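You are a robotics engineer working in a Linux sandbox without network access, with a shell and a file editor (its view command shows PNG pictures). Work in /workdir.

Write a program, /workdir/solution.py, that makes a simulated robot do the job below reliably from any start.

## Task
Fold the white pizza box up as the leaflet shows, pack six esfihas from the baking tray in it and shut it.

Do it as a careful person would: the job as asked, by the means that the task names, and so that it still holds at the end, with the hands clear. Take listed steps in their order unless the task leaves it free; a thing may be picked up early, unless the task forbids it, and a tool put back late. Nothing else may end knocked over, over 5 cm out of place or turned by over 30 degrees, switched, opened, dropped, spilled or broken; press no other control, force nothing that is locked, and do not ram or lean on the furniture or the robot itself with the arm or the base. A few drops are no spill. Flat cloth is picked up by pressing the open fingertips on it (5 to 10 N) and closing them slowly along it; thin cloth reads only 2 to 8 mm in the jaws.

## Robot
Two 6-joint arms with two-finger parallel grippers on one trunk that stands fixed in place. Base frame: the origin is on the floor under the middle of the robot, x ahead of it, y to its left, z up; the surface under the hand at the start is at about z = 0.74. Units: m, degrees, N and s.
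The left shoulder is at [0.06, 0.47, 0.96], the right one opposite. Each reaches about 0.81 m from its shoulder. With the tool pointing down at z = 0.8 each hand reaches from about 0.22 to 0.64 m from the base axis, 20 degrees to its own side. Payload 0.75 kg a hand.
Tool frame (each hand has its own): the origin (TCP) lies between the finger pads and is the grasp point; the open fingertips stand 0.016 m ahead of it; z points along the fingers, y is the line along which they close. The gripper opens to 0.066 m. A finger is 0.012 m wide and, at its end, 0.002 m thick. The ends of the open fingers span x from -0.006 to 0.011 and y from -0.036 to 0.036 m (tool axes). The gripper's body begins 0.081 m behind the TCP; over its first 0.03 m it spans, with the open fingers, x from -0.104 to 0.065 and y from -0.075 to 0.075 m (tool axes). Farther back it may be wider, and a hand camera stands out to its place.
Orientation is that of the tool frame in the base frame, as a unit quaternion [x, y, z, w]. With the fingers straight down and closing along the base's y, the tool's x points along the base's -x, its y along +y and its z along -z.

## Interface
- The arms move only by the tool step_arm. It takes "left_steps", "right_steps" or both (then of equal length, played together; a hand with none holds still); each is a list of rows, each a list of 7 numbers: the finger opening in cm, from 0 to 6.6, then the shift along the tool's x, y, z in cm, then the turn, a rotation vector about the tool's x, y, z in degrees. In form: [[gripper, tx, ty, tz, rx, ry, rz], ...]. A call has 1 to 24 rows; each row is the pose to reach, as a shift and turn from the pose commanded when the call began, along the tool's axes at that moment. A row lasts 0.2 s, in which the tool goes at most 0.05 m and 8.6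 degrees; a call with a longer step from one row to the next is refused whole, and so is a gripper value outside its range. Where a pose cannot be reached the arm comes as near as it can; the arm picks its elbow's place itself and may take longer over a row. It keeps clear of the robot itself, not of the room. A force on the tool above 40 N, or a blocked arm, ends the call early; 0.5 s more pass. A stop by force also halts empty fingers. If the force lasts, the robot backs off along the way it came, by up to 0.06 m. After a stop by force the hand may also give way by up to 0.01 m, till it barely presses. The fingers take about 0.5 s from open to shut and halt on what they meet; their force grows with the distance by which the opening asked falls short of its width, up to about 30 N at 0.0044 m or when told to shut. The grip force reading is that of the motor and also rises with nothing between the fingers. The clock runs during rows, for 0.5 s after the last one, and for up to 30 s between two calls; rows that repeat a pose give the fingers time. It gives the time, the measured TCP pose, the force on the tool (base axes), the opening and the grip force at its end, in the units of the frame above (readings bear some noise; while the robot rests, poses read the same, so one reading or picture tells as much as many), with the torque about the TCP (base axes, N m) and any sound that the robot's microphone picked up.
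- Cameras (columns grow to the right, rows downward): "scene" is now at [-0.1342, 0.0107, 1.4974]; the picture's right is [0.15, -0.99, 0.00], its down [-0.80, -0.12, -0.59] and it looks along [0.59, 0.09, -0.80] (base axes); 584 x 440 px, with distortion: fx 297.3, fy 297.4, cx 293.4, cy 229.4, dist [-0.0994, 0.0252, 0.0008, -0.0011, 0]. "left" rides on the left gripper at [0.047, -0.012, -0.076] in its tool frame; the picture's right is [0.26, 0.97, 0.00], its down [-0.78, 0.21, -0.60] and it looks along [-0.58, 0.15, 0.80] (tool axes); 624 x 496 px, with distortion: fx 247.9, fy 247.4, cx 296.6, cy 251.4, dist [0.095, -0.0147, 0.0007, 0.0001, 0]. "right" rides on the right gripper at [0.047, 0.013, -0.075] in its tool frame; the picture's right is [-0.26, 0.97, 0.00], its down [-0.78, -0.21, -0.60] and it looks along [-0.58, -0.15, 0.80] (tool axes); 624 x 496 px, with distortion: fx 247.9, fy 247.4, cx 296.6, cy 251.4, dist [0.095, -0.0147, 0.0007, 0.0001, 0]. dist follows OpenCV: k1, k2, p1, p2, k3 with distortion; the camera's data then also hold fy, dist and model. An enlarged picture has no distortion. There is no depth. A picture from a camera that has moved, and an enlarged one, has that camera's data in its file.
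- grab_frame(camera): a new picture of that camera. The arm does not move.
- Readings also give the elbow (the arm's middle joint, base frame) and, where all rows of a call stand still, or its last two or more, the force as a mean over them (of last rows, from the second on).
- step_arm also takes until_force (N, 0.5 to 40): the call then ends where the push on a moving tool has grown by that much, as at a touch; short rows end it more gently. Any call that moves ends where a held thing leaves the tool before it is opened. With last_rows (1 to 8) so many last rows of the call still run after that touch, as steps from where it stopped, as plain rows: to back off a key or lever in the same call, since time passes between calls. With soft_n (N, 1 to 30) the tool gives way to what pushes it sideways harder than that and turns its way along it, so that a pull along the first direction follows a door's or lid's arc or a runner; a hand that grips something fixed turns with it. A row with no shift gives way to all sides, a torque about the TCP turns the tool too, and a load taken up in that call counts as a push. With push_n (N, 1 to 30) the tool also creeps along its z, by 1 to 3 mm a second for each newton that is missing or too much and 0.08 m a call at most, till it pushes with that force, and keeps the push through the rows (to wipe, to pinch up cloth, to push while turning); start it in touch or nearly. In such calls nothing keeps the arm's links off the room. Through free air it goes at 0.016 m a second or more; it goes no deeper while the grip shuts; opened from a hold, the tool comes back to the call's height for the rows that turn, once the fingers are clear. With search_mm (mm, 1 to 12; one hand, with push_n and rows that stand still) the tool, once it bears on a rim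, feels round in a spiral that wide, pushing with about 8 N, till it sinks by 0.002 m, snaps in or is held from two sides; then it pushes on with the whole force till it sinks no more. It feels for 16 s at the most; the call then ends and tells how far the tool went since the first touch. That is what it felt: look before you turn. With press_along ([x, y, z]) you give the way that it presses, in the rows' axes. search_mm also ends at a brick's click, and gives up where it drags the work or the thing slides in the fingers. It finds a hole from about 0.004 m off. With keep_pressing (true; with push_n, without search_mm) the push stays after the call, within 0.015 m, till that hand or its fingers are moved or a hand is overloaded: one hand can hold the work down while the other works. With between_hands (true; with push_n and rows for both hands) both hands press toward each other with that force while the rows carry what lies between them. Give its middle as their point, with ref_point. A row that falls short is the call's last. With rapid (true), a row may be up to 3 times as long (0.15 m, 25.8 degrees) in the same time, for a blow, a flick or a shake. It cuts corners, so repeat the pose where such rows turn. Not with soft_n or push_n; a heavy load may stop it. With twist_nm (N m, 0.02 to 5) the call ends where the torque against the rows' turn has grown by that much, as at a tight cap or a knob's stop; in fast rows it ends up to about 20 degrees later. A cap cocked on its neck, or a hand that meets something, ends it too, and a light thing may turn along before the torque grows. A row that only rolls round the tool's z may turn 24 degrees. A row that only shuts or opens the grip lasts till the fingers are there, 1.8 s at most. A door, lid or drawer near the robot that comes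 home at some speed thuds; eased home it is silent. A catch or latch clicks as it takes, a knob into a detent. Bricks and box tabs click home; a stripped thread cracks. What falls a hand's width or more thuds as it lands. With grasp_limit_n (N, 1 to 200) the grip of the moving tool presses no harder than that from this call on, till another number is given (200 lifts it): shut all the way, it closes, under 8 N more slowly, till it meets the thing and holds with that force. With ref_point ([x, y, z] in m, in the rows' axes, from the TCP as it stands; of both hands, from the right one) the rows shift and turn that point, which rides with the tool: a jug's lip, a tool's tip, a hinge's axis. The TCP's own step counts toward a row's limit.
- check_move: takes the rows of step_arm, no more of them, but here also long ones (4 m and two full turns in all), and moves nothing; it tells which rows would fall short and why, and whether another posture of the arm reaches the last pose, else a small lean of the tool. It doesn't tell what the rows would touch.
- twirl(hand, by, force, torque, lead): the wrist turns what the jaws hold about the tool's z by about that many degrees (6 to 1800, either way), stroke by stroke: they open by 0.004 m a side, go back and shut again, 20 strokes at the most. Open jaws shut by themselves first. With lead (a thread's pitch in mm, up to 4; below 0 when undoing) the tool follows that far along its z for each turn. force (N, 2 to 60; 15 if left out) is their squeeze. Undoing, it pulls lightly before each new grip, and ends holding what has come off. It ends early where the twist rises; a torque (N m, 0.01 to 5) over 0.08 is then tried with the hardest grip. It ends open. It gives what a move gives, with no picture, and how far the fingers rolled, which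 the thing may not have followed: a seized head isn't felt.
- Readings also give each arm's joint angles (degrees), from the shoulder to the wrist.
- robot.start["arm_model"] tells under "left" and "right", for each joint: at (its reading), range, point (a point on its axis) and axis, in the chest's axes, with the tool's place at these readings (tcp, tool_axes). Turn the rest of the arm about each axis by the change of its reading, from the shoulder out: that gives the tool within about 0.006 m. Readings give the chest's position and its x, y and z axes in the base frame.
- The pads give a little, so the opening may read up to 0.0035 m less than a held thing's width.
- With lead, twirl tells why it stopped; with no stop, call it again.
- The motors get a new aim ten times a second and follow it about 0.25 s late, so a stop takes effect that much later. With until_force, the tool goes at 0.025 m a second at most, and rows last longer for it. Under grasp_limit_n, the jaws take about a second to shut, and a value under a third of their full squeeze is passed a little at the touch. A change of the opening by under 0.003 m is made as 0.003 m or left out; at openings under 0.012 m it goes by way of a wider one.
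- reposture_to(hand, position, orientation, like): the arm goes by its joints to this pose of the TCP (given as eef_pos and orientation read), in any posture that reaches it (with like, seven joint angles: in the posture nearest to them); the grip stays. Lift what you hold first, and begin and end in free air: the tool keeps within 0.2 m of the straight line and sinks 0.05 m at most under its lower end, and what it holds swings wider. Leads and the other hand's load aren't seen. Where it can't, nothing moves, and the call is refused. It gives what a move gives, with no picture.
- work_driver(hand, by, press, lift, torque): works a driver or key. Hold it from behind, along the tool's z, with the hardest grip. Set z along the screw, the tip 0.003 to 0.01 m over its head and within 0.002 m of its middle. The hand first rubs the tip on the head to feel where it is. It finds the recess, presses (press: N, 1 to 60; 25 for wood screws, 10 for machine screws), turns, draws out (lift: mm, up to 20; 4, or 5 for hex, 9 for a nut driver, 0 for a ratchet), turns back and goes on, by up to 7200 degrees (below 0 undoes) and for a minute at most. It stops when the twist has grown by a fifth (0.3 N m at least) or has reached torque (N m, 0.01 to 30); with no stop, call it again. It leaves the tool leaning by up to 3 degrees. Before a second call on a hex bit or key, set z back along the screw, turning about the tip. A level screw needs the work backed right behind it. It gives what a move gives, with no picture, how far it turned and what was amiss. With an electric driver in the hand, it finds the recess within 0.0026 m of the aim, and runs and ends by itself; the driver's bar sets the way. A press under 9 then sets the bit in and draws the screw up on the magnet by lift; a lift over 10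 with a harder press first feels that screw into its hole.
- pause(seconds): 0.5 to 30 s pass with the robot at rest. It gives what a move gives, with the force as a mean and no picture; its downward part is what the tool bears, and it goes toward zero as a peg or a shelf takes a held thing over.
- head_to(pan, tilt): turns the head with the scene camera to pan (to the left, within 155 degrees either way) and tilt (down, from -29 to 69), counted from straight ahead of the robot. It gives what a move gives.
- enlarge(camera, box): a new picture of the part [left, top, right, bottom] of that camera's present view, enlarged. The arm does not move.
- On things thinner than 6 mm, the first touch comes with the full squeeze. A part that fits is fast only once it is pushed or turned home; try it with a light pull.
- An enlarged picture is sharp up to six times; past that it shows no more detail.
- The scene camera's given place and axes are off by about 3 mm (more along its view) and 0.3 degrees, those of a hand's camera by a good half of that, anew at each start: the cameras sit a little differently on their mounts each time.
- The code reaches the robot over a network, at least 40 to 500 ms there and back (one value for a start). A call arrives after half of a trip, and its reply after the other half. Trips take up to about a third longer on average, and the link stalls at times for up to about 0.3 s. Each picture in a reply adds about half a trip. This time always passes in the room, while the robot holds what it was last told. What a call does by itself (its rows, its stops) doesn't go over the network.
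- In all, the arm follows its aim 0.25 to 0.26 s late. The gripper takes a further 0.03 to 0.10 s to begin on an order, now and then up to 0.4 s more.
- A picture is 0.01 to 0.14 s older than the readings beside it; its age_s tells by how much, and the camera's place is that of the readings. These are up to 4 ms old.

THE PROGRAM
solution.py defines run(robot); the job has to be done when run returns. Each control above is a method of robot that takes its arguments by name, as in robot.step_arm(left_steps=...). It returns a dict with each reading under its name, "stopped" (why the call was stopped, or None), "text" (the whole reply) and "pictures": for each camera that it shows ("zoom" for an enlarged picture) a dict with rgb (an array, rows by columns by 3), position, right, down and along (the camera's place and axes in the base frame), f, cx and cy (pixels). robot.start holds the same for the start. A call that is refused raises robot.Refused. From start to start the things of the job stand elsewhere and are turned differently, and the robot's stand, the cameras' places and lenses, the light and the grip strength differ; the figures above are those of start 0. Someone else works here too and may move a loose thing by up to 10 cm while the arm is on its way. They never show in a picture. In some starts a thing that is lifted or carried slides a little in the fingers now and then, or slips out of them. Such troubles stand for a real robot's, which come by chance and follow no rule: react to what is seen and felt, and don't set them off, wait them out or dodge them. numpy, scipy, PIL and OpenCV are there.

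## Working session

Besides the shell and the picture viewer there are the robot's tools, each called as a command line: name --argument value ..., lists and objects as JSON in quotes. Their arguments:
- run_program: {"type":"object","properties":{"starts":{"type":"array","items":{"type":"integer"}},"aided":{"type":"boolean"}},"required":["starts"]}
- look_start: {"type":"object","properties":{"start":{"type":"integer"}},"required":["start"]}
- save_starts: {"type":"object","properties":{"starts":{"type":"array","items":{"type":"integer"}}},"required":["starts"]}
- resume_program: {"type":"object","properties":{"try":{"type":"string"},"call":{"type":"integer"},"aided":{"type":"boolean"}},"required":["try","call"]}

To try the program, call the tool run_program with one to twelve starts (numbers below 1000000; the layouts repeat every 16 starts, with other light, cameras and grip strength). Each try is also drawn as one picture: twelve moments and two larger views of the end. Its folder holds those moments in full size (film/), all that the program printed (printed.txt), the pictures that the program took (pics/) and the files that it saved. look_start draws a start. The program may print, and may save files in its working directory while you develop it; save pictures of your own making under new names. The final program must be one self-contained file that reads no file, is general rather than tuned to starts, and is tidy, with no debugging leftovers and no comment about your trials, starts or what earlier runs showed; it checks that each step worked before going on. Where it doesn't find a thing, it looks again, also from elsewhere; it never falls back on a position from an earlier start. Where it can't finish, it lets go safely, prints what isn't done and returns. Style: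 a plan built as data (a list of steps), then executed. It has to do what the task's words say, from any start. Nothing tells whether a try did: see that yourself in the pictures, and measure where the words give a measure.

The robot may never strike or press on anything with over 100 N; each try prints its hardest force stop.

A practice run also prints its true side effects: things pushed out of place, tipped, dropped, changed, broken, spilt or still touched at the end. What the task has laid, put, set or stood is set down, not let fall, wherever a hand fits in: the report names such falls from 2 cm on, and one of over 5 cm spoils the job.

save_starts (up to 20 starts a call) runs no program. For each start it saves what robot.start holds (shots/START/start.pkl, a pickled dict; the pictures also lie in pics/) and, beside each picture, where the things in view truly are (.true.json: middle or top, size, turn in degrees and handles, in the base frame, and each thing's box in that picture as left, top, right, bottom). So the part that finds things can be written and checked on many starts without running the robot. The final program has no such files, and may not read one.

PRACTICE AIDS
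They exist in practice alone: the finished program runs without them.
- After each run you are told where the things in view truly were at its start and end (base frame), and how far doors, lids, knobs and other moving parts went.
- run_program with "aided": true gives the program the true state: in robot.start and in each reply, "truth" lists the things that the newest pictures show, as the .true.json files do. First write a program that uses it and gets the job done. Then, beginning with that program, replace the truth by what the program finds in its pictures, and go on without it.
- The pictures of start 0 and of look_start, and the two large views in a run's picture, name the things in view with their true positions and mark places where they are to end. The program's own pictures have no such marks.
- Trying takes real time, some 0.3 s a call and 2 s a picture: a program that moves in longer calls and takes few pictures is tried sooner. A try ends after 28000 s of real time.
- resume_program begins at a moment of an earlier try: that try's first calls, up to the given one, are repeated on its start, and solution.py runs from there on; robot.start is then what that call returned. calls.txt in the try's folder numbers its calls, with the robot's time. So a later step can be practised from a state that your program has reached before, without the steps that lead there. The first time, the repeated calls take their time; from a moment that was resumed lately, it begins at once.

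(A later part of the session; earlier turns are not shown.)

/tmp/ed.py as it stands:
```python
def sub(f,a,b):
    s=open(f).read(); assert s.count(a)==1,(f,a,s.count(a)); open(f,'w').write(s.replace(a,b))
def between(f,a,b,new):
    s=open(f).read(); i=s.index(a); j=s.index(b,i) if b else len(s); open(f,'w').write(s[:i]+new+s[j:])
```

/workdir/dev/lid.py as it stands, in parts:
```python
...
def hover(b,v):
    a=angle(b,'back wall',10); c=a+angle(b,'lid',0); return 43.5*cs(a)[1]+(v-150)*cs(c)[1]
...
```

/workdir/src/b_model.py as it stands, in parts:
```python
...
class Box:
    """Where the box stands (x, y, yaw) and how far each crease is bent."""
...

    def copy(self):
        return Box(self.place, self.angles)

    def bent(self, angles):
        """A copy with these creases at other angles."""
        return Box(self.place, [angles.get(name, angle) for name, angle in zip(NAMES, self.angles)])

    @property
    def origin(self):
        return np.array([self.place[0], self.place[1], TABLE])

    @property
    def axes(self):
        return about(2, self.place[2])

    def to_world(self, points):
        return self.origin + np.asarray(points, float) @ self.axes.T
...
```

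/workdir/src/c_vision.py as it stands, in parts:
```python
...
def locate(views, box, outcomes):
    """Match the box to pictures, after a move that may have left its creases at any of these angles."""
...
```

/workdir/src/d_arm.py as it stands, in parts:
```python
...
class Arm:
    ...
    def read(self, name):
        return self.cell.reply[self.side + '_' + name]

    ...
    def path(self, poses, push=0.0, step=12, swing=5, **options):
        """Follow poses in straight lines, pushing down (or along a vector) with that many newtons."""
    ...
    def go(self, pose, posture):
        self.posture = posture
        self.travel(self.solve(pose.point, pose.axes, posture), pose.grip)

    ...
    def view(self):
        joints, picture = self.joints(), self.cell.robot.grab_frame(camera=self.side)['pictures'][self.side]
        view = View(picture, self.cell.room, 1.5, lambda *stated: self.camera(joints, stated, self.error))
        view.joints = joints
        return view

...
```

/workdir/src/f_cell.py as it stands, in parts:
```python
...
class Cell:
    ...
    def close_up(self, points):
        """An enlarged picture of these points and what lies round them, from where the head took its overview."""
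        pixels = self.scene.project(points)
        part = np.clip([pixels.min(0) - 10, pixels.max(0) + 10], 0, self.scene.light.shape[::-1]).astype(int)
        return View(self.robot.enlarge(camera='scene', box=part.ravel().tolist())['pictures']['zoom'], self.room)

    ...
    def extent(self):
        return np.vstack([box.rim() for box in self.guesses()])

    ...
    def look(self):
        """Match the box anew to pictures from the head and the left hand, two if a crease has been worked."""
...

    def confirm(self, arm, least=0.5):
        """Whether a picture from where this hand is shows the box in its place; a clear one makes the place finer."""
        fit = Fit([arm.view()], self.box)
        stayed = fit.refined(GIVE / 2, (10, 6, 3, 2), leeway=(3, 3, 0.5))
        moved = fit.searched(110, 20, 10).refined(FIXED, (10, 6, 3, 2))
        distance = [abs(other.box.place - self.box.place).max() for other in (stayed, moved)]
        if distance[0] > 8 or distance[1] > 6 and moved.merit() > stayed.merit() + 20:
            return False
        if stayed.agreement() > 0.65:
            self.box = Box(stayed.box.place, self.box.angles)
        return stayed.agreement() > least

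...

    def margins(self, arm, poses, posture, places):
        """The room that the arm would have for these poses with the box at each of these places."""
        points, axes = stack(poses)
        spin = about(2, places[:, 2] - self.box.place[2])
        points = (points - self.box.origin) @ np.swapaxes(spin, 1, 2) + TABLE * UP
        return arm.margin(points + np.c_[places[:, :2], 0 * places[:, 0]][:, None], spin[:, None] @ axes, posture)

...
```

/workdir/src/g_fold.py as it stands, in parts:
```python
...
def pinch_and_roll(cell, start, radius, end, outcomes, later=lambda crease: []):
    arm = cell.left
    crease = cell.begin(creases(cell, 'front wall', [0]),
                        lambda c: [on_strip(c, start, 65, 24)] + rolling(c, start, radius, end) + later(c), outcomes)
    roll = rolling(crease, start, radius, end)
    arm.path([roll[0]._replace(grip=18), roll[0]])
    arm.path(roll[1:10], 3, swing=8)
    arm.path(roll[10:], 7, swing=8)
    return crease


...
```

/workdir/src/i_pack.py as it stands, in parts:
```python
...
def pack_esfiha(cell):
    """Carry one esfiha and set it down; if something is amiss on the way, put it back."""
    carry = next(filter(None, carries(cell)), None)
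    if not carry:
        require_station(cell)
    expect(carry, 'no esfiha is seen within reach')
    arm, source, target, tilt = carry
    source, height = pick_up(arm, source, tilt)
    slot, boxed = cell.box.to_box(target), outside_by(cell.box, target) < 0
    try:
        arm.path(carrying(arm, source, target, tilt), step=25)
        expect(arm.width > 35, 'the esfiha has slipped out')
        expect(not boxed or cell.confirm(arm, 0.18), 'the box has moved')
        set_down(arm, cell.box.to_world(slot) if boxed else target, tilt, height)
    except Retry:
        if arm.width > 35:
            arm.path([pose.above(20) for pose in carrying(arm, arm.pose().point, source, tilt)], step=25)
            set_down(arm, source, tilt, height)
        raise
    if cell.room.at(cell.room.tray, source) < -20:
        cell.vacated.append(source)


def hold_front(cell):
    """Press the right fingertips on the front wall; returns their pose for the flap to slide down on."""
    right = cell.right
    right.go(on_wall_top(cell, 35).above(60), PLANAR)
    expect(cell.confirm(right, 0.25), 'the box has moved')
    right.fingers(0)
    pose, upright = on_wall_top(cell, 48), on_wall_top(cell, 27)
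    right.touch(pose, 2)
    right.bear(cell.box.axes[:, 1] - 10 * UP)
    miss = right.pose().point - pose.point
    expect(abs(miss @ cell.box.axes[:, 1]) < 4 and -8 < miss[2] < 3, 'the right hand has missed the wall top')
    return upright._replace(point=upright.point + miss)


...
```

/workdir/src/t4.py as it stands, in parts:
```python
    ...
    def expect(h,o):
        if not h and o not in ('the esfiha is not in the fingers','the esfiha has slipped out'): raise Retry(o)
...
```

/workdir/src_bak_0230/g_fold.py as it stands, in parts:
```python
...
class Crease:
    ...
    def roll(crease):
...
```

```bash
cd /workdir/src; python - <<'EOF'
exec(open('/tmp/ed.py').read())
f='/workdir/src/f_cell.py'
between(f,"    def confirm(","    def margins",'''    def confirm(self, arm):
        """Whether pictures from the head and from where this hand is show the box as it was; they make its place finer."""
        box = locate([self.close_up(self.extent()), arm.view()], self.box, [])
        if box and box.is_like(self.box):
            self.box = Box(box.place, self.box.angles)
            return True
        return False

    def approach(self, crease, hover, posture, outcomes):
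        """Bring the left hand over its work, and make sure from there that the box is still as it was."""
        self.left.go(hover(), posture)
        if not self.confirm(self.left):
            before, self.focus = self.box, crease
            self.look()
            expect(self.box.is_like(before), 'the box has moved')
            self.left.go(hover(), posture)
        self.focus, self.outcomes = crease if outcomes else None, outcomes

''')
sub('/workdir/src/b_model.py',"    @property\n    def origin","""    def is_like(self, other):
        return (abs(self.place - other.place) < (7, 7, 3)).all() and abs(self.angles - other.angles).max() < 12

    @property
    def origin""")
f='/workdir/src/i_pack.py'
sub(f,"cell.confirm(arm, 0.18)","cell.confirm(arm)")
sub(f,"cell.confirm(right, 0.25)","cell.confirm(right)")
f='/workdir/src/g_fold.py'
sub(f,"""    arm.path([roll[0]._replace(grip=18), roll[0]])
""","""    arm.path([roll[0]._replace(grip=18), roll[0]])
    expect(arm.width > 0.8, 'the strip is not in the fingers')
""")
EOF
cat t4.py; grep -h -A3 "hover fw" ../runs/105_*/log.txt | grep "pinch_and_roll" | grep -v "g 2.[01]\|g 1.9" | cut -c1-120
```

```text
"""Offline planner test: moves succeed, looks give the nominal outcome."""
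exec(open('/workdir/src/t2.py').read())
def trial(n):
    global pick_up,set_down,expect
    r=Robot(n); cell=Cell(r); T=[t for t in truth0(n)['things']]; b=[t for t in T if t['name']=='white pizza box'][0]
    view=View(pickle.load(open('/workdir/over/%d.pkl'%n,'rb'))); cell.box=Box((b['centre'][0]*1000,b['centre'][1]*1000,b['yaw']))
    es=[e for e in FE(view,(450,-120),330) if abs(cell.box.to_box(e)[:2]).max()>110]; cell.room.survey(view,cell.box,es); cell.left.measured=True; cell.clicks=2
    out=[]; last=[cell.box.place.copy()]
    def look():
        if abs(cell.box.place-last[0]).max()>1: out.append('->(%.0f,%.0f,%.0f)'%tuple(cell.box.place)); last[0]=cell.box.place.copy()
        cell.box=cell.box.bent(cell.outcomes[0] if cell.outcomes else {}); cell.focus=None; cell.outcomes=[]
    ch=cell.choose
    def choose(o,p):
        c,post=ch(o,p); out.append('%s%+.0f'%(''.join(w[0] for w in getattr(c,'name','SHUT').split()),cell.margins(cell.left,p(c),post,cell.here())[0])); return c,post
    def pu(a,s,t):
        out.append('%s%d'%(a.side[0].upper(),t)); k=[i for i,e in enumerate(es) if np.linalg.norm(e-s)<5]
        a.go(round_esfiha(a,s,t,75,OPEN),CARRYING[a.side]); a.path([round_esfiha(a,s,t,4,50)])
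        if k: del es[k[0]]
        else: out[-1]+='*'; cell.packed=[e for e in cell.packed if np.linalg.norm(e-cell.box.to_box(s)[:2])>5]
        return s,6
    def sd(a,p,t,h):
        SD(a,p,t,h)
        if outside_by(cell.box,p)<0: cell.packed.append(cell.box.to_box(p)[:2])
        else: es.append(p); out[-1]+='T'
    def expect(h,o):
        if not h and o not in ('the esfiha is not in the fingers','the esfiha has slipped out'): raise Retry(o)
    pick_up=pu; set_down=sd; cell.outside=es
    cell.look=look; cell.confirm=lambda *a:True; cell.choose=choose; cell.overview=lambda:None; cell.esfihas_outside=lambda v:es
    def measure(arm,count):
        out.append('views %d'%len([c for spot in product((-90, 90), (-120, 120, 320), [0]) for c in arm.viewpoints(cell.box.to_world(spot), 230, (-25, 0, 20, 40))]))
    cell.measure=measure
    Arm.settle=lambda s:0; Arm.view=lambda s:0
    def touch(s,pose,push): s.path([pose]); return 0
    Arm.touch=touch
    if os.environ.get('PACK'): cell.box=cell.box.bent({**LOCKED,'near back ear':85,'far back ear':85,'back wall':10,'near wing':89,'far wing':89,'flap':58})
    for stage in PLAN[6 if os.environ.get('PACK') else 1:]:
        stage=stage._replace(look=lambda c:look())
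        if not work(cell,stage): out.append('GIVEUP %s'%stage.title); break
        out.append('|')
    print(n,' '.join(out),r.n); return cell
SD,FE=set_down,find_esfihas
if __name__=='__main__':
    for n in map(int,sys.argv[1:]): trial(n)
   454 pinch_and_roll l @ 2 -138 35 e 0 -0 -1 F 0 -3 2 g 2.3 30N  box 395 439 1  
   455 pinch_and_roll l @ 2 -106 47 e -2 0 -1 F 2 0 5 g 2.3 30N fw=92 nfe=95 wt=18 ffe=95 box 395 442 0  
   456 pinch_and_roll l @ 4 -103 46 e -0 2 0 F -5 1 17 g 2.3 30N ns=79 nfe=107 wt=57 fs=79 ffe=107 box 395 442 0  
   484 pinch_and_roll l @ 1 -150 35 e -1 1 -0 F 0 -1 2 g 0.0 23N fw=50 box 392 451 1  
   485 pinch_and_roll l @ 3 -161 45 e -2 -0 -3 F 2 -1 3 g 0.0 23N ns=78 fw=66 nfe=83 wt=35 iw=8 fs=78 ffe=83 box 391 496
   486 pinch_and_roll l @ 4 -160 50 e -1 -1 5 F -13 1 29 g 0.0 23N ns=81 fw=83 nfe=88 wt=58 iw=23 fs=81 ffe=88 box 391 4
   441 pinch_and_roll l @ 2 -105 48 e -0 -0 0 F 1 -1 8 g 2.4 28N fw=92 wt=17 ffe=98 nfe=99 box 355 407 -5  
   442 pinch_and_roll l @ 2 -102 46 e 0 1 0 F -5 2 17 g 2.4 28N fs=80 wt=57 ffe=106 iw=7 ns=80 nfe=106 box 355 407 -5  
   489 pinch_and_roll l @ -4 -137 36 e -1 1 -1 F 1 -2 4 g 2.2 33N  box 408 551 -2  
   490 pinch_and_roll l @ -2 -104 48 e -1 1 -0 F -6 -0 6 g 2.2 33N fw=93 wt=16 nfe=101 ffe=102 box 408 551 -3  
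   491 pinch_and_roll l @ -1 -100 46 e -0 2 0 F -7 -1 16 g 2.4 33N fw=95 wt=55 iw=6 nfe=114 ffe=114 ns=76 box 408 551 -3
   465 pinch_and_roll l @ -3 -137 34 e -1 2 -1 F -2 0 3 g 2.3 22N nfe=76 box 402 538 -5  
   466 pinch_and_roll l @ -3 -105 47 e -1 0 -1 F -5 -2 6 g 2.5 22N fw=92 wt=17 ffe=95 nfe=96 box 404 539 -6  
   467 pinch_and_roll l @ -2 -102 46 e 0 2 -0 F -6 -2 17 g 2.8 22N fw=93 wt=54 iw=7 ffe=106 fs=79 nfe=106 box 404 539 -6
   480 pinch_and_roll l @ -6 -194 36 e -1 1 -0 F 2 -1 3 g 0.0 18N fw=32 wt=19 iw=3 ffe=75 nfe=76 box 409 599 -5  
   481 pinch_and_roll l @ -3 -193 46 e -2 1 -2 F -5 -1 3 g 0.0 18N fw=28 wt=20 box 412 631 -6  
   482 pinch_and_roll l @ -3 -214 38 e -1 1 -8 F -6 -3 4 g 0.0 17N fw=12 box 414 654 -6  
   535 pinch_and_roll l @ -4 -141 38 e -1 0 -0 F 2 -1 2 g 2.3 22N fw=42 wt=16 iw=1 box 414 662 -5 1 
   536 pinch_and_roll l @ -1 -119 47 e -2 -0 -1 F -5 -3 3 g 2.3 22N fw=71 wt=40 iw=5 ffe=84 nfe=84 box 414 671 -6  
   537 pinch_and_roll l @ -0 -117 44 e -1 0 -2 F -7 -4 14 g 2.5 22N wt=77 iw=7 ffe=89 nfe=88 box 414 671 -6  
   533 pinch_and_roll l @ 3 -138 35 e 1 -0 0 F 1 -2 3 g 2.2 26N  box 376 441 -0  
   534 pinch_and_roll l @ 3 -103 48 e -0 -1 0 F -0 0 7 g 2.2 26N fw=92 ffe=99 wt=17 nfe=98 box 376 441 -1  
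   535 pinch_and_roll l @ 4 -100 46 e 1 1 1 F -7 0 18 g 2.2 26N fs=79 ffe=107 wt=56 iw=6 ns=79 nfe=108 box 376 441 -1  
   455 pinch_and_roll l @ 1 -137 37 e -0 0 1 F 1 -2 2 g 2.2 33N  box 354 419 1  
   456 pinch_and_roll l @ 0 -102 48 e -1 1 0 F 1 -1 6 g 2.2 33N nfe=101 fw=93 wt=15 iw=5 ffe=101 box 356 419 0  
   457 pinch_and_roll l @ 1 -99 46 e 1 2 0 F -7 1 19 g 2.2 33N nfe=110 ns=78 wt=57 ffe=110 fs=78 box 356 419 0  
```

```bash
cd /workdir; ls; ls src; wc -l src/[a-r]_*.py src/z_debug.py; cat src/a_base.py src/b_model.py
```

```text
dev
over
pics
runs
shots
solution.py
src
src_bak_0230
src_bak_0700
src_bak_0750
start0
state
state2
a_base.py
b_model.py
c_vision.py
cfg.py
d_arm.py
e_room.py
ev.py
ev.sh
f_cell.py
g_fold.py
h_move.py
i_pack.py
mk.sh
mock.py
p_plan.py
probe.pkl
queue.txt
t0.py
t1.py
t2.py
t3.py
t4.py
t4.sh
t5.py
t6.py
t7.py
x_cal.py
x_probe.py
z_debug.py
    83 src/a_base.py
   167 src/b_model.py
   300 src/c_vision.py
   344 src/d_arm.py
    76 src/e_room.py
   207 src/f_cell.py
   445 src/g_fold.py
    70 src/h_move.py
   240 src/i_pack.py
    98 src/p_plan.py
   136 src/z_debug.py
  2166 total
"""Fold a flat pizza box, pack six esfihas in it and shut it.

Lengths are in millimetres and angles in degrees, except where they go to or
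come from the robot. The box frame has its origin on the table under the middle
of the base, u across the box (away from the robot) and v toward the lid.

Creases spring back by about two fifths, so each is bent well past its place.
A model of the blank is matched to the camera's pictures before and after every
move, and a step of the plan is repeated until the pictures show it done.
"""
import re
from collections import namedtuple
from contextlib import suppress
from copy import copy
from itertools import product

import cv2
import numpy as np
from scipy import ndimage
from scipy.optimize import least_squares
from scipy.spatial import cKDTree
from scipy.spatial.transform import Rotation

TABLE = 740.0
UP = np.array([0.0, 0.0, 1.0])


class Retry(Exception):
    """A move was broken off; look again and go on from what is seen."""


class Misplaced(Exception):
    """The box has to stand at another place for the next move."""


def expect(holds, otherwise):
    if not holds:
        raise Retry(otherwise)


# ---------------------------------------------------------------- geometry

def unit(v):
    v = np.asarray(v, float)
    return v / (np.linalg.norm(v, axis=-1, keepdims=True) + 1e-12)


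def cs(angle):
    """Cosine and sine."""
    return np.array([np.cos(np.radians(angle)), np.sin(np.radians(angle))])


def turn(vector):
    """Rotation matrix of a rotation vector."""
    return Rotation.from_rotvec(vector, degrees=True).as_matrix()


def turn_of(matrix):
    return Rotation.from_matrix(matrix).as_rotvec(degrees=True)


def about(axis, angle):
    """Rotation(s) about the y (1) or z (2) axis."""
    c, s = cs(np.asarray(angle, float))
    i, j = (axis + 1) % 3, (axis + 2) % 3
    R = np.zeros(np.shape(c) + (3, 3))
    R[..., axis, axis] = 1
    R[..., i, i], R[..., i, j], R[..., j, i], R[..., j, j] = c, -s, s, c
    return R


def frame(along, closing):
    """Tool orientation from the way the fingers point and the line they close on."""
    z = unit(along)
    y = unit(closing - z * np.dot(closing, z))
    return np.column_stack([np.cross(y, z), y, z])


def steps(start, end, size):
    """Values from just after start up to end, no more than size apart."""
    return np.linspace(start, end, int(abs(end - start) / size) + 2)[1:]


# ---------------------------------------------------------------- the blank

CARD = 3.0
SIDE_U, WALL_V, EAR_V, WING_U, FLAP_V = 101.5, 106.5, 103.0, 97.5, 350.5
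SIDE, FRONT, TOP, INNER, BACK, LID, WING = 41.8, 42.8, 7.3, 38.9, 43.5, 200.5, 34.0

Panel = namedtuple('Panel', 'parent hinge out outlines')


def mirrored(half):
    return half + [(-u, v) for u, v in reversed(half)]


def blank_panels():
    """The flat blank: each panel's parent, hinge point, outward direction and convex outlines."""
    tab = [(39, -195.5), (40, -198.5), (71, -198.5), (72, -195.5)]
    panels = {
        'base': Panel(None, (0, 0), (0, 1), [mirrored([(SIDE_U, -WALL_V), (SIDE_U, WALL_V)])]),
        'front wall': Panel('base', (0, -WALL_V), (0, -1), [mirrored([(101.3, -149.3), (101.3, -WALL_V)])]),
        'wall top': Panel('front wall', (0, -149.3), (0, -1), [mirrored([(98, -156.6), (98.5, -149.3)])]),
        'inner wall': Panel('wall top', (0, -156.6), (0, -1),
                            [mirrored([(95.5, -195.5), (98, -156.6)]), tab, [(-u, v) for u, v in tab]]),
        'back wall': Panel('base', (0, WALL_V), (0, 1), [mirrored([(100.5, WALL_V), (100.5, 150)])]),
        'lid': Panel('back wall', (0, 150), (0, 1), [mirrored([(WING_U, 150), (WING_U, FLAP_V)])]),
        'flap': Panel('lid', (0, FLAP_V), (0, 1), [mirrored([(92.5, FLAP_V), (80.5, 385)])]),
    }
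    for name, s in (('near', -1), ('far', 1)):
        for part, parent, hinge, out, outline in (
                ('side', 'base', (SIDE_U, 0), (1, 0),
                 [(SIDE_U, -EAR_V), (143.3, -EAR_V), (143.3, EAR_V), (SIDE_U, EAR_V)]),
                ('front ear', name + ' side', (122.5, -EAR_V), (0, -1),
                 [(103.5, -EAR_V), (103.5, -157.7), (131.5, -157.7), (141.5, -137), (141.5, -EAR_V)]),
                ('back ear', name + ' side', (122.5, EAR_V), (0, 1),
                 [(103.5, EAR_V), (141.5, EAR_V), (141.5, 133), (131.5, 152.8), (103.5, 152.8)]),
                ('wing', 'lid', (WING_U, 250), (1, 0),
                 [(WING_U, 155.5), (104, 157.5), (113, 166), (123, 178), (131.5, 192.5), (131.5, 330),
                  (WING_U, 344)])):
            panels[name + ' ' + part] = Panel(parent, (s * hinge[0], hinge[1]), (s * out[0], out[1]),
                                              [[(s * u, v) for u, v in outline]])
    return panels


PANELS = blank_panels()
NAMES = list(PANELS)


def lineage(name):
    return [name] + lineage(PANELS[name].parent) if name else []


# CARRIES[k, i]: the crease of panel k swings panel i.
CARRIES = np.array([[k in lineage(i) for i in NAMES] for k in NAMES])
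LONG = 'back wall', 'lid'  # the creases that swing the whole lid
# How far each crease may have moved between two looks without being worked.
GIVE, FIXED = np.where(np.isin(NAMES, LONG), 1.0, 3.0), np.full(len(NAMES), 0.01)


BROWN, WHITE, DARK = range(3)  # the table and cut edges are brown


class Slabs:
    """The panels as convex slabs in the flat blank, with sample points along their edges."""

    def __init__(self):
        planes, white, self.owner, samples = [], [], [], []
        for index, name in enumerate(NAMES):
            creases = [p for n, p in PANELS.items() if p.parent and name in (n, p.parent)]
            for outline in PANELS[name].outlines:
                corners = np.array([(u, v, CARD / 2) for u, v in outline], float)
                faces = [(0, 0, 1, CARD), (0, 0, -1, 0)]
                plain = [True, True]
                for a, b in zip(corners, np.roll(corners, -1, 0)):
                    along = unit(b - a)
                    out = np.cross(along, UP)
                    out *= np.sign(out @ (a - corners.mean(0)))
                    crease = any(abs(np.dot(a[:2] - p.hinge, p.out)) + abs(np.dot(b[:2] - p.hinge, p.out)) < 0.1
                                 for p in creases)
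                    faces.append((*out, out @ a + crease))
                    plain.append(crease)
                    length = np.linalg.norm(b - a)
                    count = int(round(length / 6))
                    samples += [(*(a + along * length * (i + 0.5) / count + out * crease + UP * z), *along, index)
                                for i in range(count) for z in (-CARD / 2, CARD / 2)]
                planes.append(faces + faces[:1] * (9 - len(faces)))
                white.append(plain + plain[:1] * (9 - len(plain)))
                self.owner.append(index)
        self.planes, self.white, samples = np.array(planes, float), np.array(white), np.array(samples)
        self.points, self.tangents, self.panel = samples[:, :3], samples[:, 3:6], samples[:, 6].astype(int)


SLABS = Slabs()


class Box:
    """Where the box stands (x, y, yaw) and how far each crease is bent."""

    def __init__(self, place, angles=None):
        self.place = np.array(place, float)
        self.angles = np.zeros(len(NAMES)) if angles is None else np.array(angles, float)

    def __getitem__(self, name):
        """A crease's angle, or the sum of several."""
        return self.angles[NAMES.index(name)] if isinstance(name, str) else sum(self[part] for part in name)

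    def __setitem__(self, name, angle):
        self.angles[NAMES.index(name)] = angle

    def copy(self):
        return Box(self.place, self.angles)

    def bent(self, angles):
        """A copy with these creases at other angles."""
        return Box(self.place, [angles.get(name, angle) for name, angle in zip(NAMES, self.angles)])

    def is_like(self, other):
        return (abs(self.place - other.place) < (7, 7, 3)).all() and abs(self.angles - other.angles).max() < 12

    @property
    def origin(self):
        return np.array([self.place[0], self.place[1], TABLE])

    @property
    def axes(self):
        return about(2, self.place[2])

    def to_world(self, points):
        return self.origin + np.asarray(points, float) @ self.axes.T

    def to_box(self, points):
        return (points - self.origin) @ self.axes

    def frames(self):
        """Each panel's rotation and shift from the flat blank, and its crease's axis and point."""
        R, t, axes, pivots = [self.axes], [self.origin], [UP], [self.origin]
        for name, angle in zip(NAMES[1:], self.angles[1:]):
            panel = PANELS[name]
            k = NAMES.index(panel.parent)
            axis, hinge = np.array([panel.out[1], -panel.out[0], 0.0]), np.array([*panel.hinge, CARD / 2])
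            axes.append(R[k] @ axis)
            pivots.append(R[k] @ hinge + t[k])
            R.append(R[k] @ turn(axis * angle))
            t.append(pivots[-1] - R[-1] @ hinge)
        return np.array(R), np.array(t), np.array(axes), np.array(pivots)

    def rim(self, names=NAMES):
        """Points along the edges of these panels."""
        R, t = self.frames()[:2]
        chosen = np.isin(SLABS.panel, [NAMES.index(n) for n in names])
        panel = SLABS.panel[chosen]
        return np.einsum('nij,nj->ni', R[panel], SLABS.points[chosen]) + t[panel]

    def shows(self, eye, rays, frames=None):
        """What these rays from the eye first meet: a white face, a face turned down and dark, or neither."""
        R, t = (a[SLABS.owner] for a in (frames or self.frames())[:2])
        normals = np.einsum('sij,spj->spi', R, SLABS.planes[..., :3])
        gap = SLABS.planes[..., 3] + np.einsum('spi,si->sp', normals, t - eye)
        slope = normals.astype(np.float32) @ rays.T.astype(np.float32) + np.float32(1e-9)
        depth = gap.astype(np.float32)[..., None] / slope
        entering = np.where(slope < 0, depth, np.float32(0))
        first = entering.max(1)
        first[(first >= np.where(slope > 0, depth, np.float32(1e9)).min(1)) | (first <= 0)] = np.inf
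        slab, ray = first.argmin(0), np.arange(len(rays))
        plane = entering[slab, :, ray].argmax(1)
        face = np.isfinite(first[slab, ray]) & SLABS.white[slab, plane]
        return np.where(face, np.where(normals[slab, plane, 2] > -0.22, WHITE, DARK), BROWN)
```

```bash
cd /workdir; cat src/c_vision.py
```

```text
# ---------------------------------------------------------------- seeing

class View:
    """A picture without distortion, its camera's pose, and maps of how bright and how brown it is."""

    def __init__(self, picture, room, slack=4.0, correct=lambda *pose: pose):
        self.f, self.centre = float(picture['f']), np.array([picture['cx'], picture['cy']], float)
        rgb = np.ascontiguousarray(picture['rgb'][..., :3])
        if picture.get('dist') is not None:
            lens = np.array([[self.f, 0, self.centre[0]], [0, picture.get('fy', self.f), self.centre[1]], [0, 0, 1]])
            square = lens.copy()
            square[1, 1] = self.f
            rgb = cv2.undistort(rgb, lens, np.array(picture['dist'], float), None, square)
        self.rgb = cv2.GaussianBlur(rgb.astype(np.float32), (0, 0), 0.6)
        self.stated = (1000 * np.array(picture['position'], float),
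                       np.column_stack([unit(picture[k]) for k in ('right', 'down', 'along')]))
        self.eye, self.axes = correct(*self.stated)
        self.slack, self.shift = slack, np.zeros(3)  # how far the camera may be off, and how far it has been moved
        # White is the brightest of what lies well below the horizon.
        coarse = np.stack(np.meshgrid(np.arange(0, rgb.shape[1], 3), np.arange(0, rgb.shape[0], 3)), -1)
        downward = unit(self.rays(coarse))[..., 2] < -0.35
        below = self.rgb[::3, ::3][downward]
        self.rgb /= below[below[:, 2] >= np.percentile(below[:, 2], 95)].mean(0)
        red, self.light = self.rgb[..., 0], np.ascontiguousarray(self.rgb[..., 2])
        self.brown = (red - self.light) / (red + self.light + np.float32(0.1))
        # What is white in front of the bare table must be card (1), and what is brown cannot be (-1).
        self.bare = cv2.resize(np.float32(room.is_bare(self.on_level(coarse, TABLE)) & downward), rgb.shape[1::-1])
        self.card = self.bare * np.clip((self.light - 0.35) / 0.15, 0, 1) * (self.brown < 0.1) - (self.brown > 0.15)
        thin = np.ones((5, 5))
        self.solid = (cv2.erode(self.card, thin).clip(0) + cv2.dilate(self.card, thin).clip(-1, 0))[::3, ::3]

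    def shifted(self, shift):
        view = copy(self)
        view.eye, view.shift = self.eye + shift, self.shift + shift
        return view

    def project(self, points):
        p = (points - self.eye) @ self.axes
        return p[..., :2] / np.maximum(p[..., 2:], 1) * self.f + self.centre

    def rays(self, pixels):
        p = (pixels - self.centre) / self.f
        return np.concatenate([p, np.ones_like(p[..., :1])], -1) @ self.axes.T

    def on_level(self, pixels, z):
        rays = self.rays(np.asarray(pixels, float))
        return self.eye + rays * (z - self.eye[2]) / np.minimum(rays[..., 2:], -1e-3)

    def covers(self, pixels, border=3):
        return ((pixels > border) & (pixels < np.array(self.light.shape[::-1]) - 1 - border)).all(-1)

    @staticmethod
    def sample(image, pixels):
        if not pixels.size:
            return np.zeros(pixels.shape[:2])
        return cv2.remap(image, pixels.astype(np.float32), None, cv2.INTER_LINEAR, borderMode=cv2.BORDER_CONSTANT)


Edges = namedtuple('Edges', 'points panel pixels normals weights')


def expected_edges(view, box, panels=None):
    """The points where a white face should end against the table or a cut edge, with normals off the face."""
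    frames = box.frames()
    chosen = slice(None) if panels is None else panels[SLABS.panel]
    panel = SLABS.panel[chosen]
    points = np.einsum('nij,nj->ni', frames[0][panel], SLABS.points[chosen]) + frames[1][panel]
    pixels = view.project(points)
    along = view.project(points + np.einsum('nij,nj->ni', frames[0][panel], SLABS.tangents[chosen])) - pixels
    scale = view.f / np.linalg.norm(points - view.eye, axis=1)
    normals, weights = unit(along[:, ::-1] * [1, -1]), np.minimum(1, np.linalg.norm(along, axis=1) / scale)
    keep = view.covers(pixels) & (view.f < scale * 2.2 * ((points - view.eye) @ view.axes[:, 2]))

    def beside(*offsets):
        rays = view.rays(np.vstack([pixels[keep] + offset * normals[keep] for offset in offsets]))
        return box.shows(view.eye, rays, frames).reshape(len(offsets), -1)

    before, after = beside(-0.3, 0.3)
    normals[keep] *= np.where(after == WHITE, -1, 1)[:, None]
    keep[keep] = before + after == WHITE + BROWN
    # What is seen edge on is too thin to be told from its neighbours.
    keep[keep] = (beside(-3.5, -1.5, 1.2).T == (WHITE, WHITE, BROWN)).all(1)
    return Edges(*(a[keep] for a in (points, panel, pixels, normals, weights)))


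def edge_evidence(view, edges, reach):
    """Across each edge: offsets in pixels, the step from card to brown there, and whether it should be in sight."""
    offsets = np.arange(-reach - 2, reach + 2.1, 0.5)
    line = edges.pixels[:, None] + edges.normals[:, None] * offsets[:, None]
    beside = edges.normals[:, None, ::-1] * [1.5, -1.5]
    light, brown = (sum(view.sample(image, line + k * beside) for k in (-1, 0, 1)) / 3
                    for image in (view.light, view.brown))
    inside, browner = light[:, 1:-7], np.maximum(brown[:, 6:-2], brown[:, 8:]) - brown[:, :-8]
    lit = (light[:, 2:-6] - light[:, 6:-2]) / (inside + 0.05) * np.clip(browner / 0.08, 0, 1)
    shaded = 1.5 * (brown[:, 6:-2] - brown[:, 2:-6]) * (brown[:, :-8] < 0.1) * (inside < 0.55)
    step = np.maximum(lit * np.clip((inside - 0.3) / 0.1, 0, 1), shaded * np.clip((inside - 0.15) / 0.1, 0, 1))
    behind_robot = ((light < 0.38) & (brown < 0.06)).mean(1) > 0.4
    return offsets[4:-4], step, view.sample(view.bare, line[:, -1:])[:, 0] * ~behind_robot


def edge_tally(view, box, panels=None):
    """For each panel, how many of its expected edge points are in the picture, and how many should be."""
    edges = expected_edges(view, box, panels)
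    _, step, in_sight = edge_evidence(view, edges, 2)
    found = np.clip(step.max(1) / 0.2, 0, 1)
    return np.array([np.bincount(edges.panel, edges.weights * count, len(NAMES))
                     for count in (found, np.maximum(found, in_sight))], float)


def covered(view, box):
    """How well the box's silhouette covers card and keeps off the table, in square centimetres."""
    points, mask = box.rim(), np.zeros(view.solid.shape, np.uint8)
    ahead = (points - view.eye) @ view.axes[:, 2] > 30
    pixels = np.round(view.project(points) / 3).astype(np.int32)
    for panel in np.unique(SLABS.panel[ahead]):
        cv2.fillConvexPoly(mask, cv2.convexHull(pixels[ahead & (SLABS.panel == panel)]), 1)
    return view.solid[mask > 0].sum() * (0.3 * (view.eye[2] - TABLE) / view.f) ** 2


Matches = namedtuple('Matches', 'points panel gradients misses weights')


def match_edges(view, box, reach):
    """Edge points with their miss in pixels, and the miss's gradient for a shift of each point."""
    edges = expected_edges(view, box)
    offsets, step, _ = edge_evidence(view, edges, reach)
    best = (np.minimum(step, 0.2 + 0.2 * step) * (1 - 0.3 * (offsets / reach) ** 2)).argmax(1)
    rows = np.arange(len(best))
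    low, peak, high = (step[rows, np.clip(best + k, 0, len(offsets) - 1)] for k in (-1, 0, 1))
    misses = -offsets[best] - np.clip(0.25 * (high - low) / np.maximum(2 * peak - low - high, 1e-3), -0.5, 0.5)
    slant = (edges.normals * (edges.pixels - view.centre)).sum(1)
    depth = (edges.points - view.eye) @ view.axes[:, 2]
    gradients = np.c_[edges.normals * view.f, -slant] @ view.axes.T / depth[:, None]
    weights = edges.weights * np.clip((peak - 0.06) / 0.1, 0, 1)
    return Matches(edges.points, edges.panel, gradients, misses, weights)


def swing_columns(matches, axes, pivots):
    """Change of each miss per degree that the points swing about each of these axes."""
    moved = np.cross(axes, matches.points[:, None] - pivots)
    return np.radians(np.einsum('nkj,nj->nk', moved, matches.gradients))


def robust_step(columns, misses, weights, scale, offset, spread):
    """Least-squares change that discounts far misses, under a prior that wants the offset undone."""
    change = np.zeros(columns.shape[1])
    for width in (2 * scale, scale, scale):
        left = misses + columns @ change
        weighted = columns.T * weights / (1 + (left / width) ** 2) ** 2 / (2 * scale) ** 2
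        change = -np.linalg.solve(weighted @ columns + np.diag(spread ** -2.0), weighted @ misses + offset / spread ** 2)
    return change


def align_camera(view, box):
    """Move a view's camera until the box's edges fit, and note how firmly they hold it."""
    eye, axes = view.eye, view.axes
    for reach in (40, 30, 20, 12, 8, 5, 3, 2, 2):
        matches = match_edges(view, box, reach)
        columns = -np.c_[matches.gradients, swing_columns(matches, np.eye(3), view.eye)]
        offset = np.r_[view.eye - eye, turn_of(view.axes @ axes.T)]
        change = robust_step(columns, matches.misses, matches.weights, 0.25 * reach, offset, np.repeat([12.0, 4], 3))
        view.eye, view.axes = view.eye + change[:3], turn(change[3:]) @ view.axes
    scatter = 4 * np.linalg.inv(columns.T * matches.weights @ columns + 1e-3 * np.eye(6))
    view.firmness = np.linalg.inv(np.linalg.cholesky(scatter + np.diag(np.repeat([0.7, 0.15], 3) ** 2)))
    return Fit([view], box).agreement() > 0.6


class Fit(namedtuple('Fit', 'views box')):
    """A box and the pictures that it is matched to."""

    def tally(self, panels=None):
        return sum(edge_tally(view, self.box, panels) for view in self.views)

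    def agreement(self):
        """The share of the expected edges that is seen."""
        found, due = self.tally().sum(1)
        return found / (due + 10)

    def merit(self, panels=None):
        """How well the box explains the pictures, by its edges and by its silhouette."""
        return self.tally(panels).sum(1) @ (1, -0.5) + sum(
            3 * covered(view, self.box) - np.sum((view.shift / view.slack) ** 2) for view in self.views)

    def searched(self, radius, swing, pitch):
        """With the box at the place where, in the first picture, its outline has card inside and table outside."""
        view, box = self.views[0], self.box
        edges = expected_edges(view, box)
        if len(edges.points) < 10:
            return self
        scale = view.f / np.linalg.norm(edges.points - view.eye, axis=1, keepdims=True)
        card = cv2.GaussianBlur(view.card, (0, 0), max(1.0, pitch * scale.mean() / 3))
        pixels = np.vstack([edges.pixels + edges.normals * scale * k * pitch for k in (-0.8, 0.8)])
        face = box.shows(view.eye, view.rays(pixels)) != BROWN
        points = view.on_level(pixels, np.tile(edges.points[:, 2:], (2, 1)))
        every = max(1, len(points) // 400)
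        points, signs = box.to_box(points)[::every], (face - face.mean())[::every] / (face.var() + 0.01)
        shifts = np.arange(-radius, radius + 1, pitch)
        shifts = np.stack(np.meshgrid(shifts, shifts, [0]), -1).reshape(-1, 3)
        best = (-np.inf, None)
        for yaw in np.arange(-swing, swing + 0.1, pitch / 3):
            moved = Box(box.place + [0, 0, yaw]).to_world(points) + shifts[:, None]
            scores = view.sample(card, view.project(moved)) @ signs / len(signs)
            scores -= 1e-4 * (np.linalg.norm(shifts, axis=1) + abs(yaw))
            best = max(best, (scores.max(), (*shifts[scores.argmax()][:2], yaw)))
        return Fit(self.views, Box(box.place + best[1], box.angles))

    def refined(self, spread, reaches, leeway=(30, 30, 10)):
        """With place, angles and cameras fitted to the edges, sought within each of these reaches in turn.

        The spread tells how far each angle may be from the given one, the leeway the same for the place.
        """
        views, box, count = self.views, self.box.copy(), len(NAMES) + 2
        spread = np.r_[leeway, spread[1:], np.repeat([view.slack for view in views], 3)]
        for reach in reaches:
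            parts = []
            for view, own in zip(views, np.eye(len(views))):
                matches = match_edges(view, box, reach)
                swings = swing_columns(matches, *box.frames()[2:]) * CARRIES.T[matches.panel]
                parts.append((np.c_[matches.gradients[:, :2], swings, -np.kron(own, matches.gradients)],
                              matches.misses, matches.weights))
            offset = np.concatenate([box.place - self.box.place, (box.angles - self.box.angles)[1:]]
                                    + [view.shift for view in views])
            change = robust_step(*map(np.concatenate, zip(*parts)), 0.25 * reach, offset, spread)
            box.place += change[:3]
            box.angles[1:] += change[3:count]
            views = [view.shifted(shift) for view, shift in zip(views, change[count:].reshape(-1, 3))]
        return Fit(views, box)

    def scanned(self, name, span):
        """With one crease at the angle within this span that explains the pictures best."""
        panels, now = CARRIES[NAMES.index(name)], self.box[name]
        fits = [Fit(self.views, self.box.bent({name: now + change}))
                for change in np.arange(-span, span + 1, 1 if name in LONG else 3) if -13 < now + change < 127]
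        return max(fits + [self], key=lambda fit: fit.merit(panels) - min(4, abs(fit.box[name] - now) / 5))

    def rescanned(self, names):
        """With these creases sought through their whole range."""
        fit, loose = self, np.isin(NAMES, names)
        for span in (120, 12):
            for name in names:
                fit = fit.scanned(name, span)
            fit = fit.refined(np.where(loose, GIVE, FIXED), (5, 3))
        return fit.refined(np.where(loose, 2 * GIVE, GIVE), (5, 3, 2, 2))


def with_parents(names):
    """These creases and those that they hang on, from the base outward."""
    parts = {part for name in names for part in lineage(name)[:1 if name in LONG else 3]}
    return [name for name in NAMES[1:] if name in parts]


def locate(views, box, outcomes):
    """Match the box to pictures, after a move that may have left its creases at any of these angles."""
    guesses, fits = [box.bent(outcome) for outcome in outcomes] + [box], []
    worked = with_parents(name for outcome in outcomes for name in outcome)
    loose = np.isin(NAMES, worked)

    def worth(fit):
        surprise = [np.minimum(abs(fit.box.angles - guess.angles) / 3, np.where(loose, 8, 20)) for guess in guesses]
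        return fit.merit() - np.sum(surprise, 1).min()

    for searches in ([(0, 0, 5), (25, 6, 5)], [(130, 30, 10)]):
        for guess, search in product(guesses, searches):
            fit = Fit(views, guess).searched(*search).refined(np.where(loose, GIVE, FIXED), (12, 8, 5))
            fits.append(fit.refined(np.where(loose, 2 * GIVE, GIVE), (5, 3, 2, 2)))
        best = max(fits, key=worth)
        found, due = best.tally()
        for names in filter(None, (worked, with_parents(np.array(NAMES)[due - 2 * found > 8]))):
            best = max(best, best.rescanned(names), key=worth)
        fits = [best]
        if best.agreement() > 0.75:
            break
    if best.agreement() > 0.55:
        # A slight change in a crease that was left alone is taken for noise.
        return Box(best.box.place, np.where(loose | (abs(best.box.angles - box.angles) > GIVE / 2),
                                            best.box.angles, box.angles))


def find_esfihas(view, middle, radius):
    """The middles of the dark fillings in light crusts that lie round this point."""
    span = np.arange(-radius, radius + 1, 1.5)
    grid = np.stack(np.meshgrid(middle[0] + span, middle[1] + span, [TABLE + 14]), -1)[:, :, 0]
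    pixels = view.project(grid)
    rgb, food = view.sample(view.rgb, pixels), view.sample(view.brown, pixels) > 0.15
    offsets = 1.5 * np.mgrid[-24:25, -24:25]
    distance, quarters = np.hypot(*offsets), [(a * offsets[0] >= 0) & (b * offsets[1] >= 0)
                                              for a, b in product((1, -1), repeat=2)]

    def ring(image, inner, outer, part=True):
        kernel = (distance >= inner) & (distance < outer) & part
        return cv2.filter2D(image.astype(np.float32), -1, kernel / kernel.sum(), borderType=cv2.BORDER_CONSTANT)

    yellow = rgb[..., 1] - rgb[..., 2]
    crust, filling = np.min([ring(yellow, 16, 24, part) for part in quarters], 0), ring(yellow, 0, 12)
    likeness = (crust - filling) / (ring(rgb[..., 0], 0, 24) + 0.1) * ring(food, 0, 23) ** 3
    score = likeness + 0.5 * (ring(food, 20, 26) - ring(food, 26, 32)) * (likeness > 0.015)
    peaks = (score == ndimage.maximum_filter(score, 25)) & (score > 0.2) & (likeness > 0.02)
    return list(grid[peaks][np.argsort(-score[peaks])])
```

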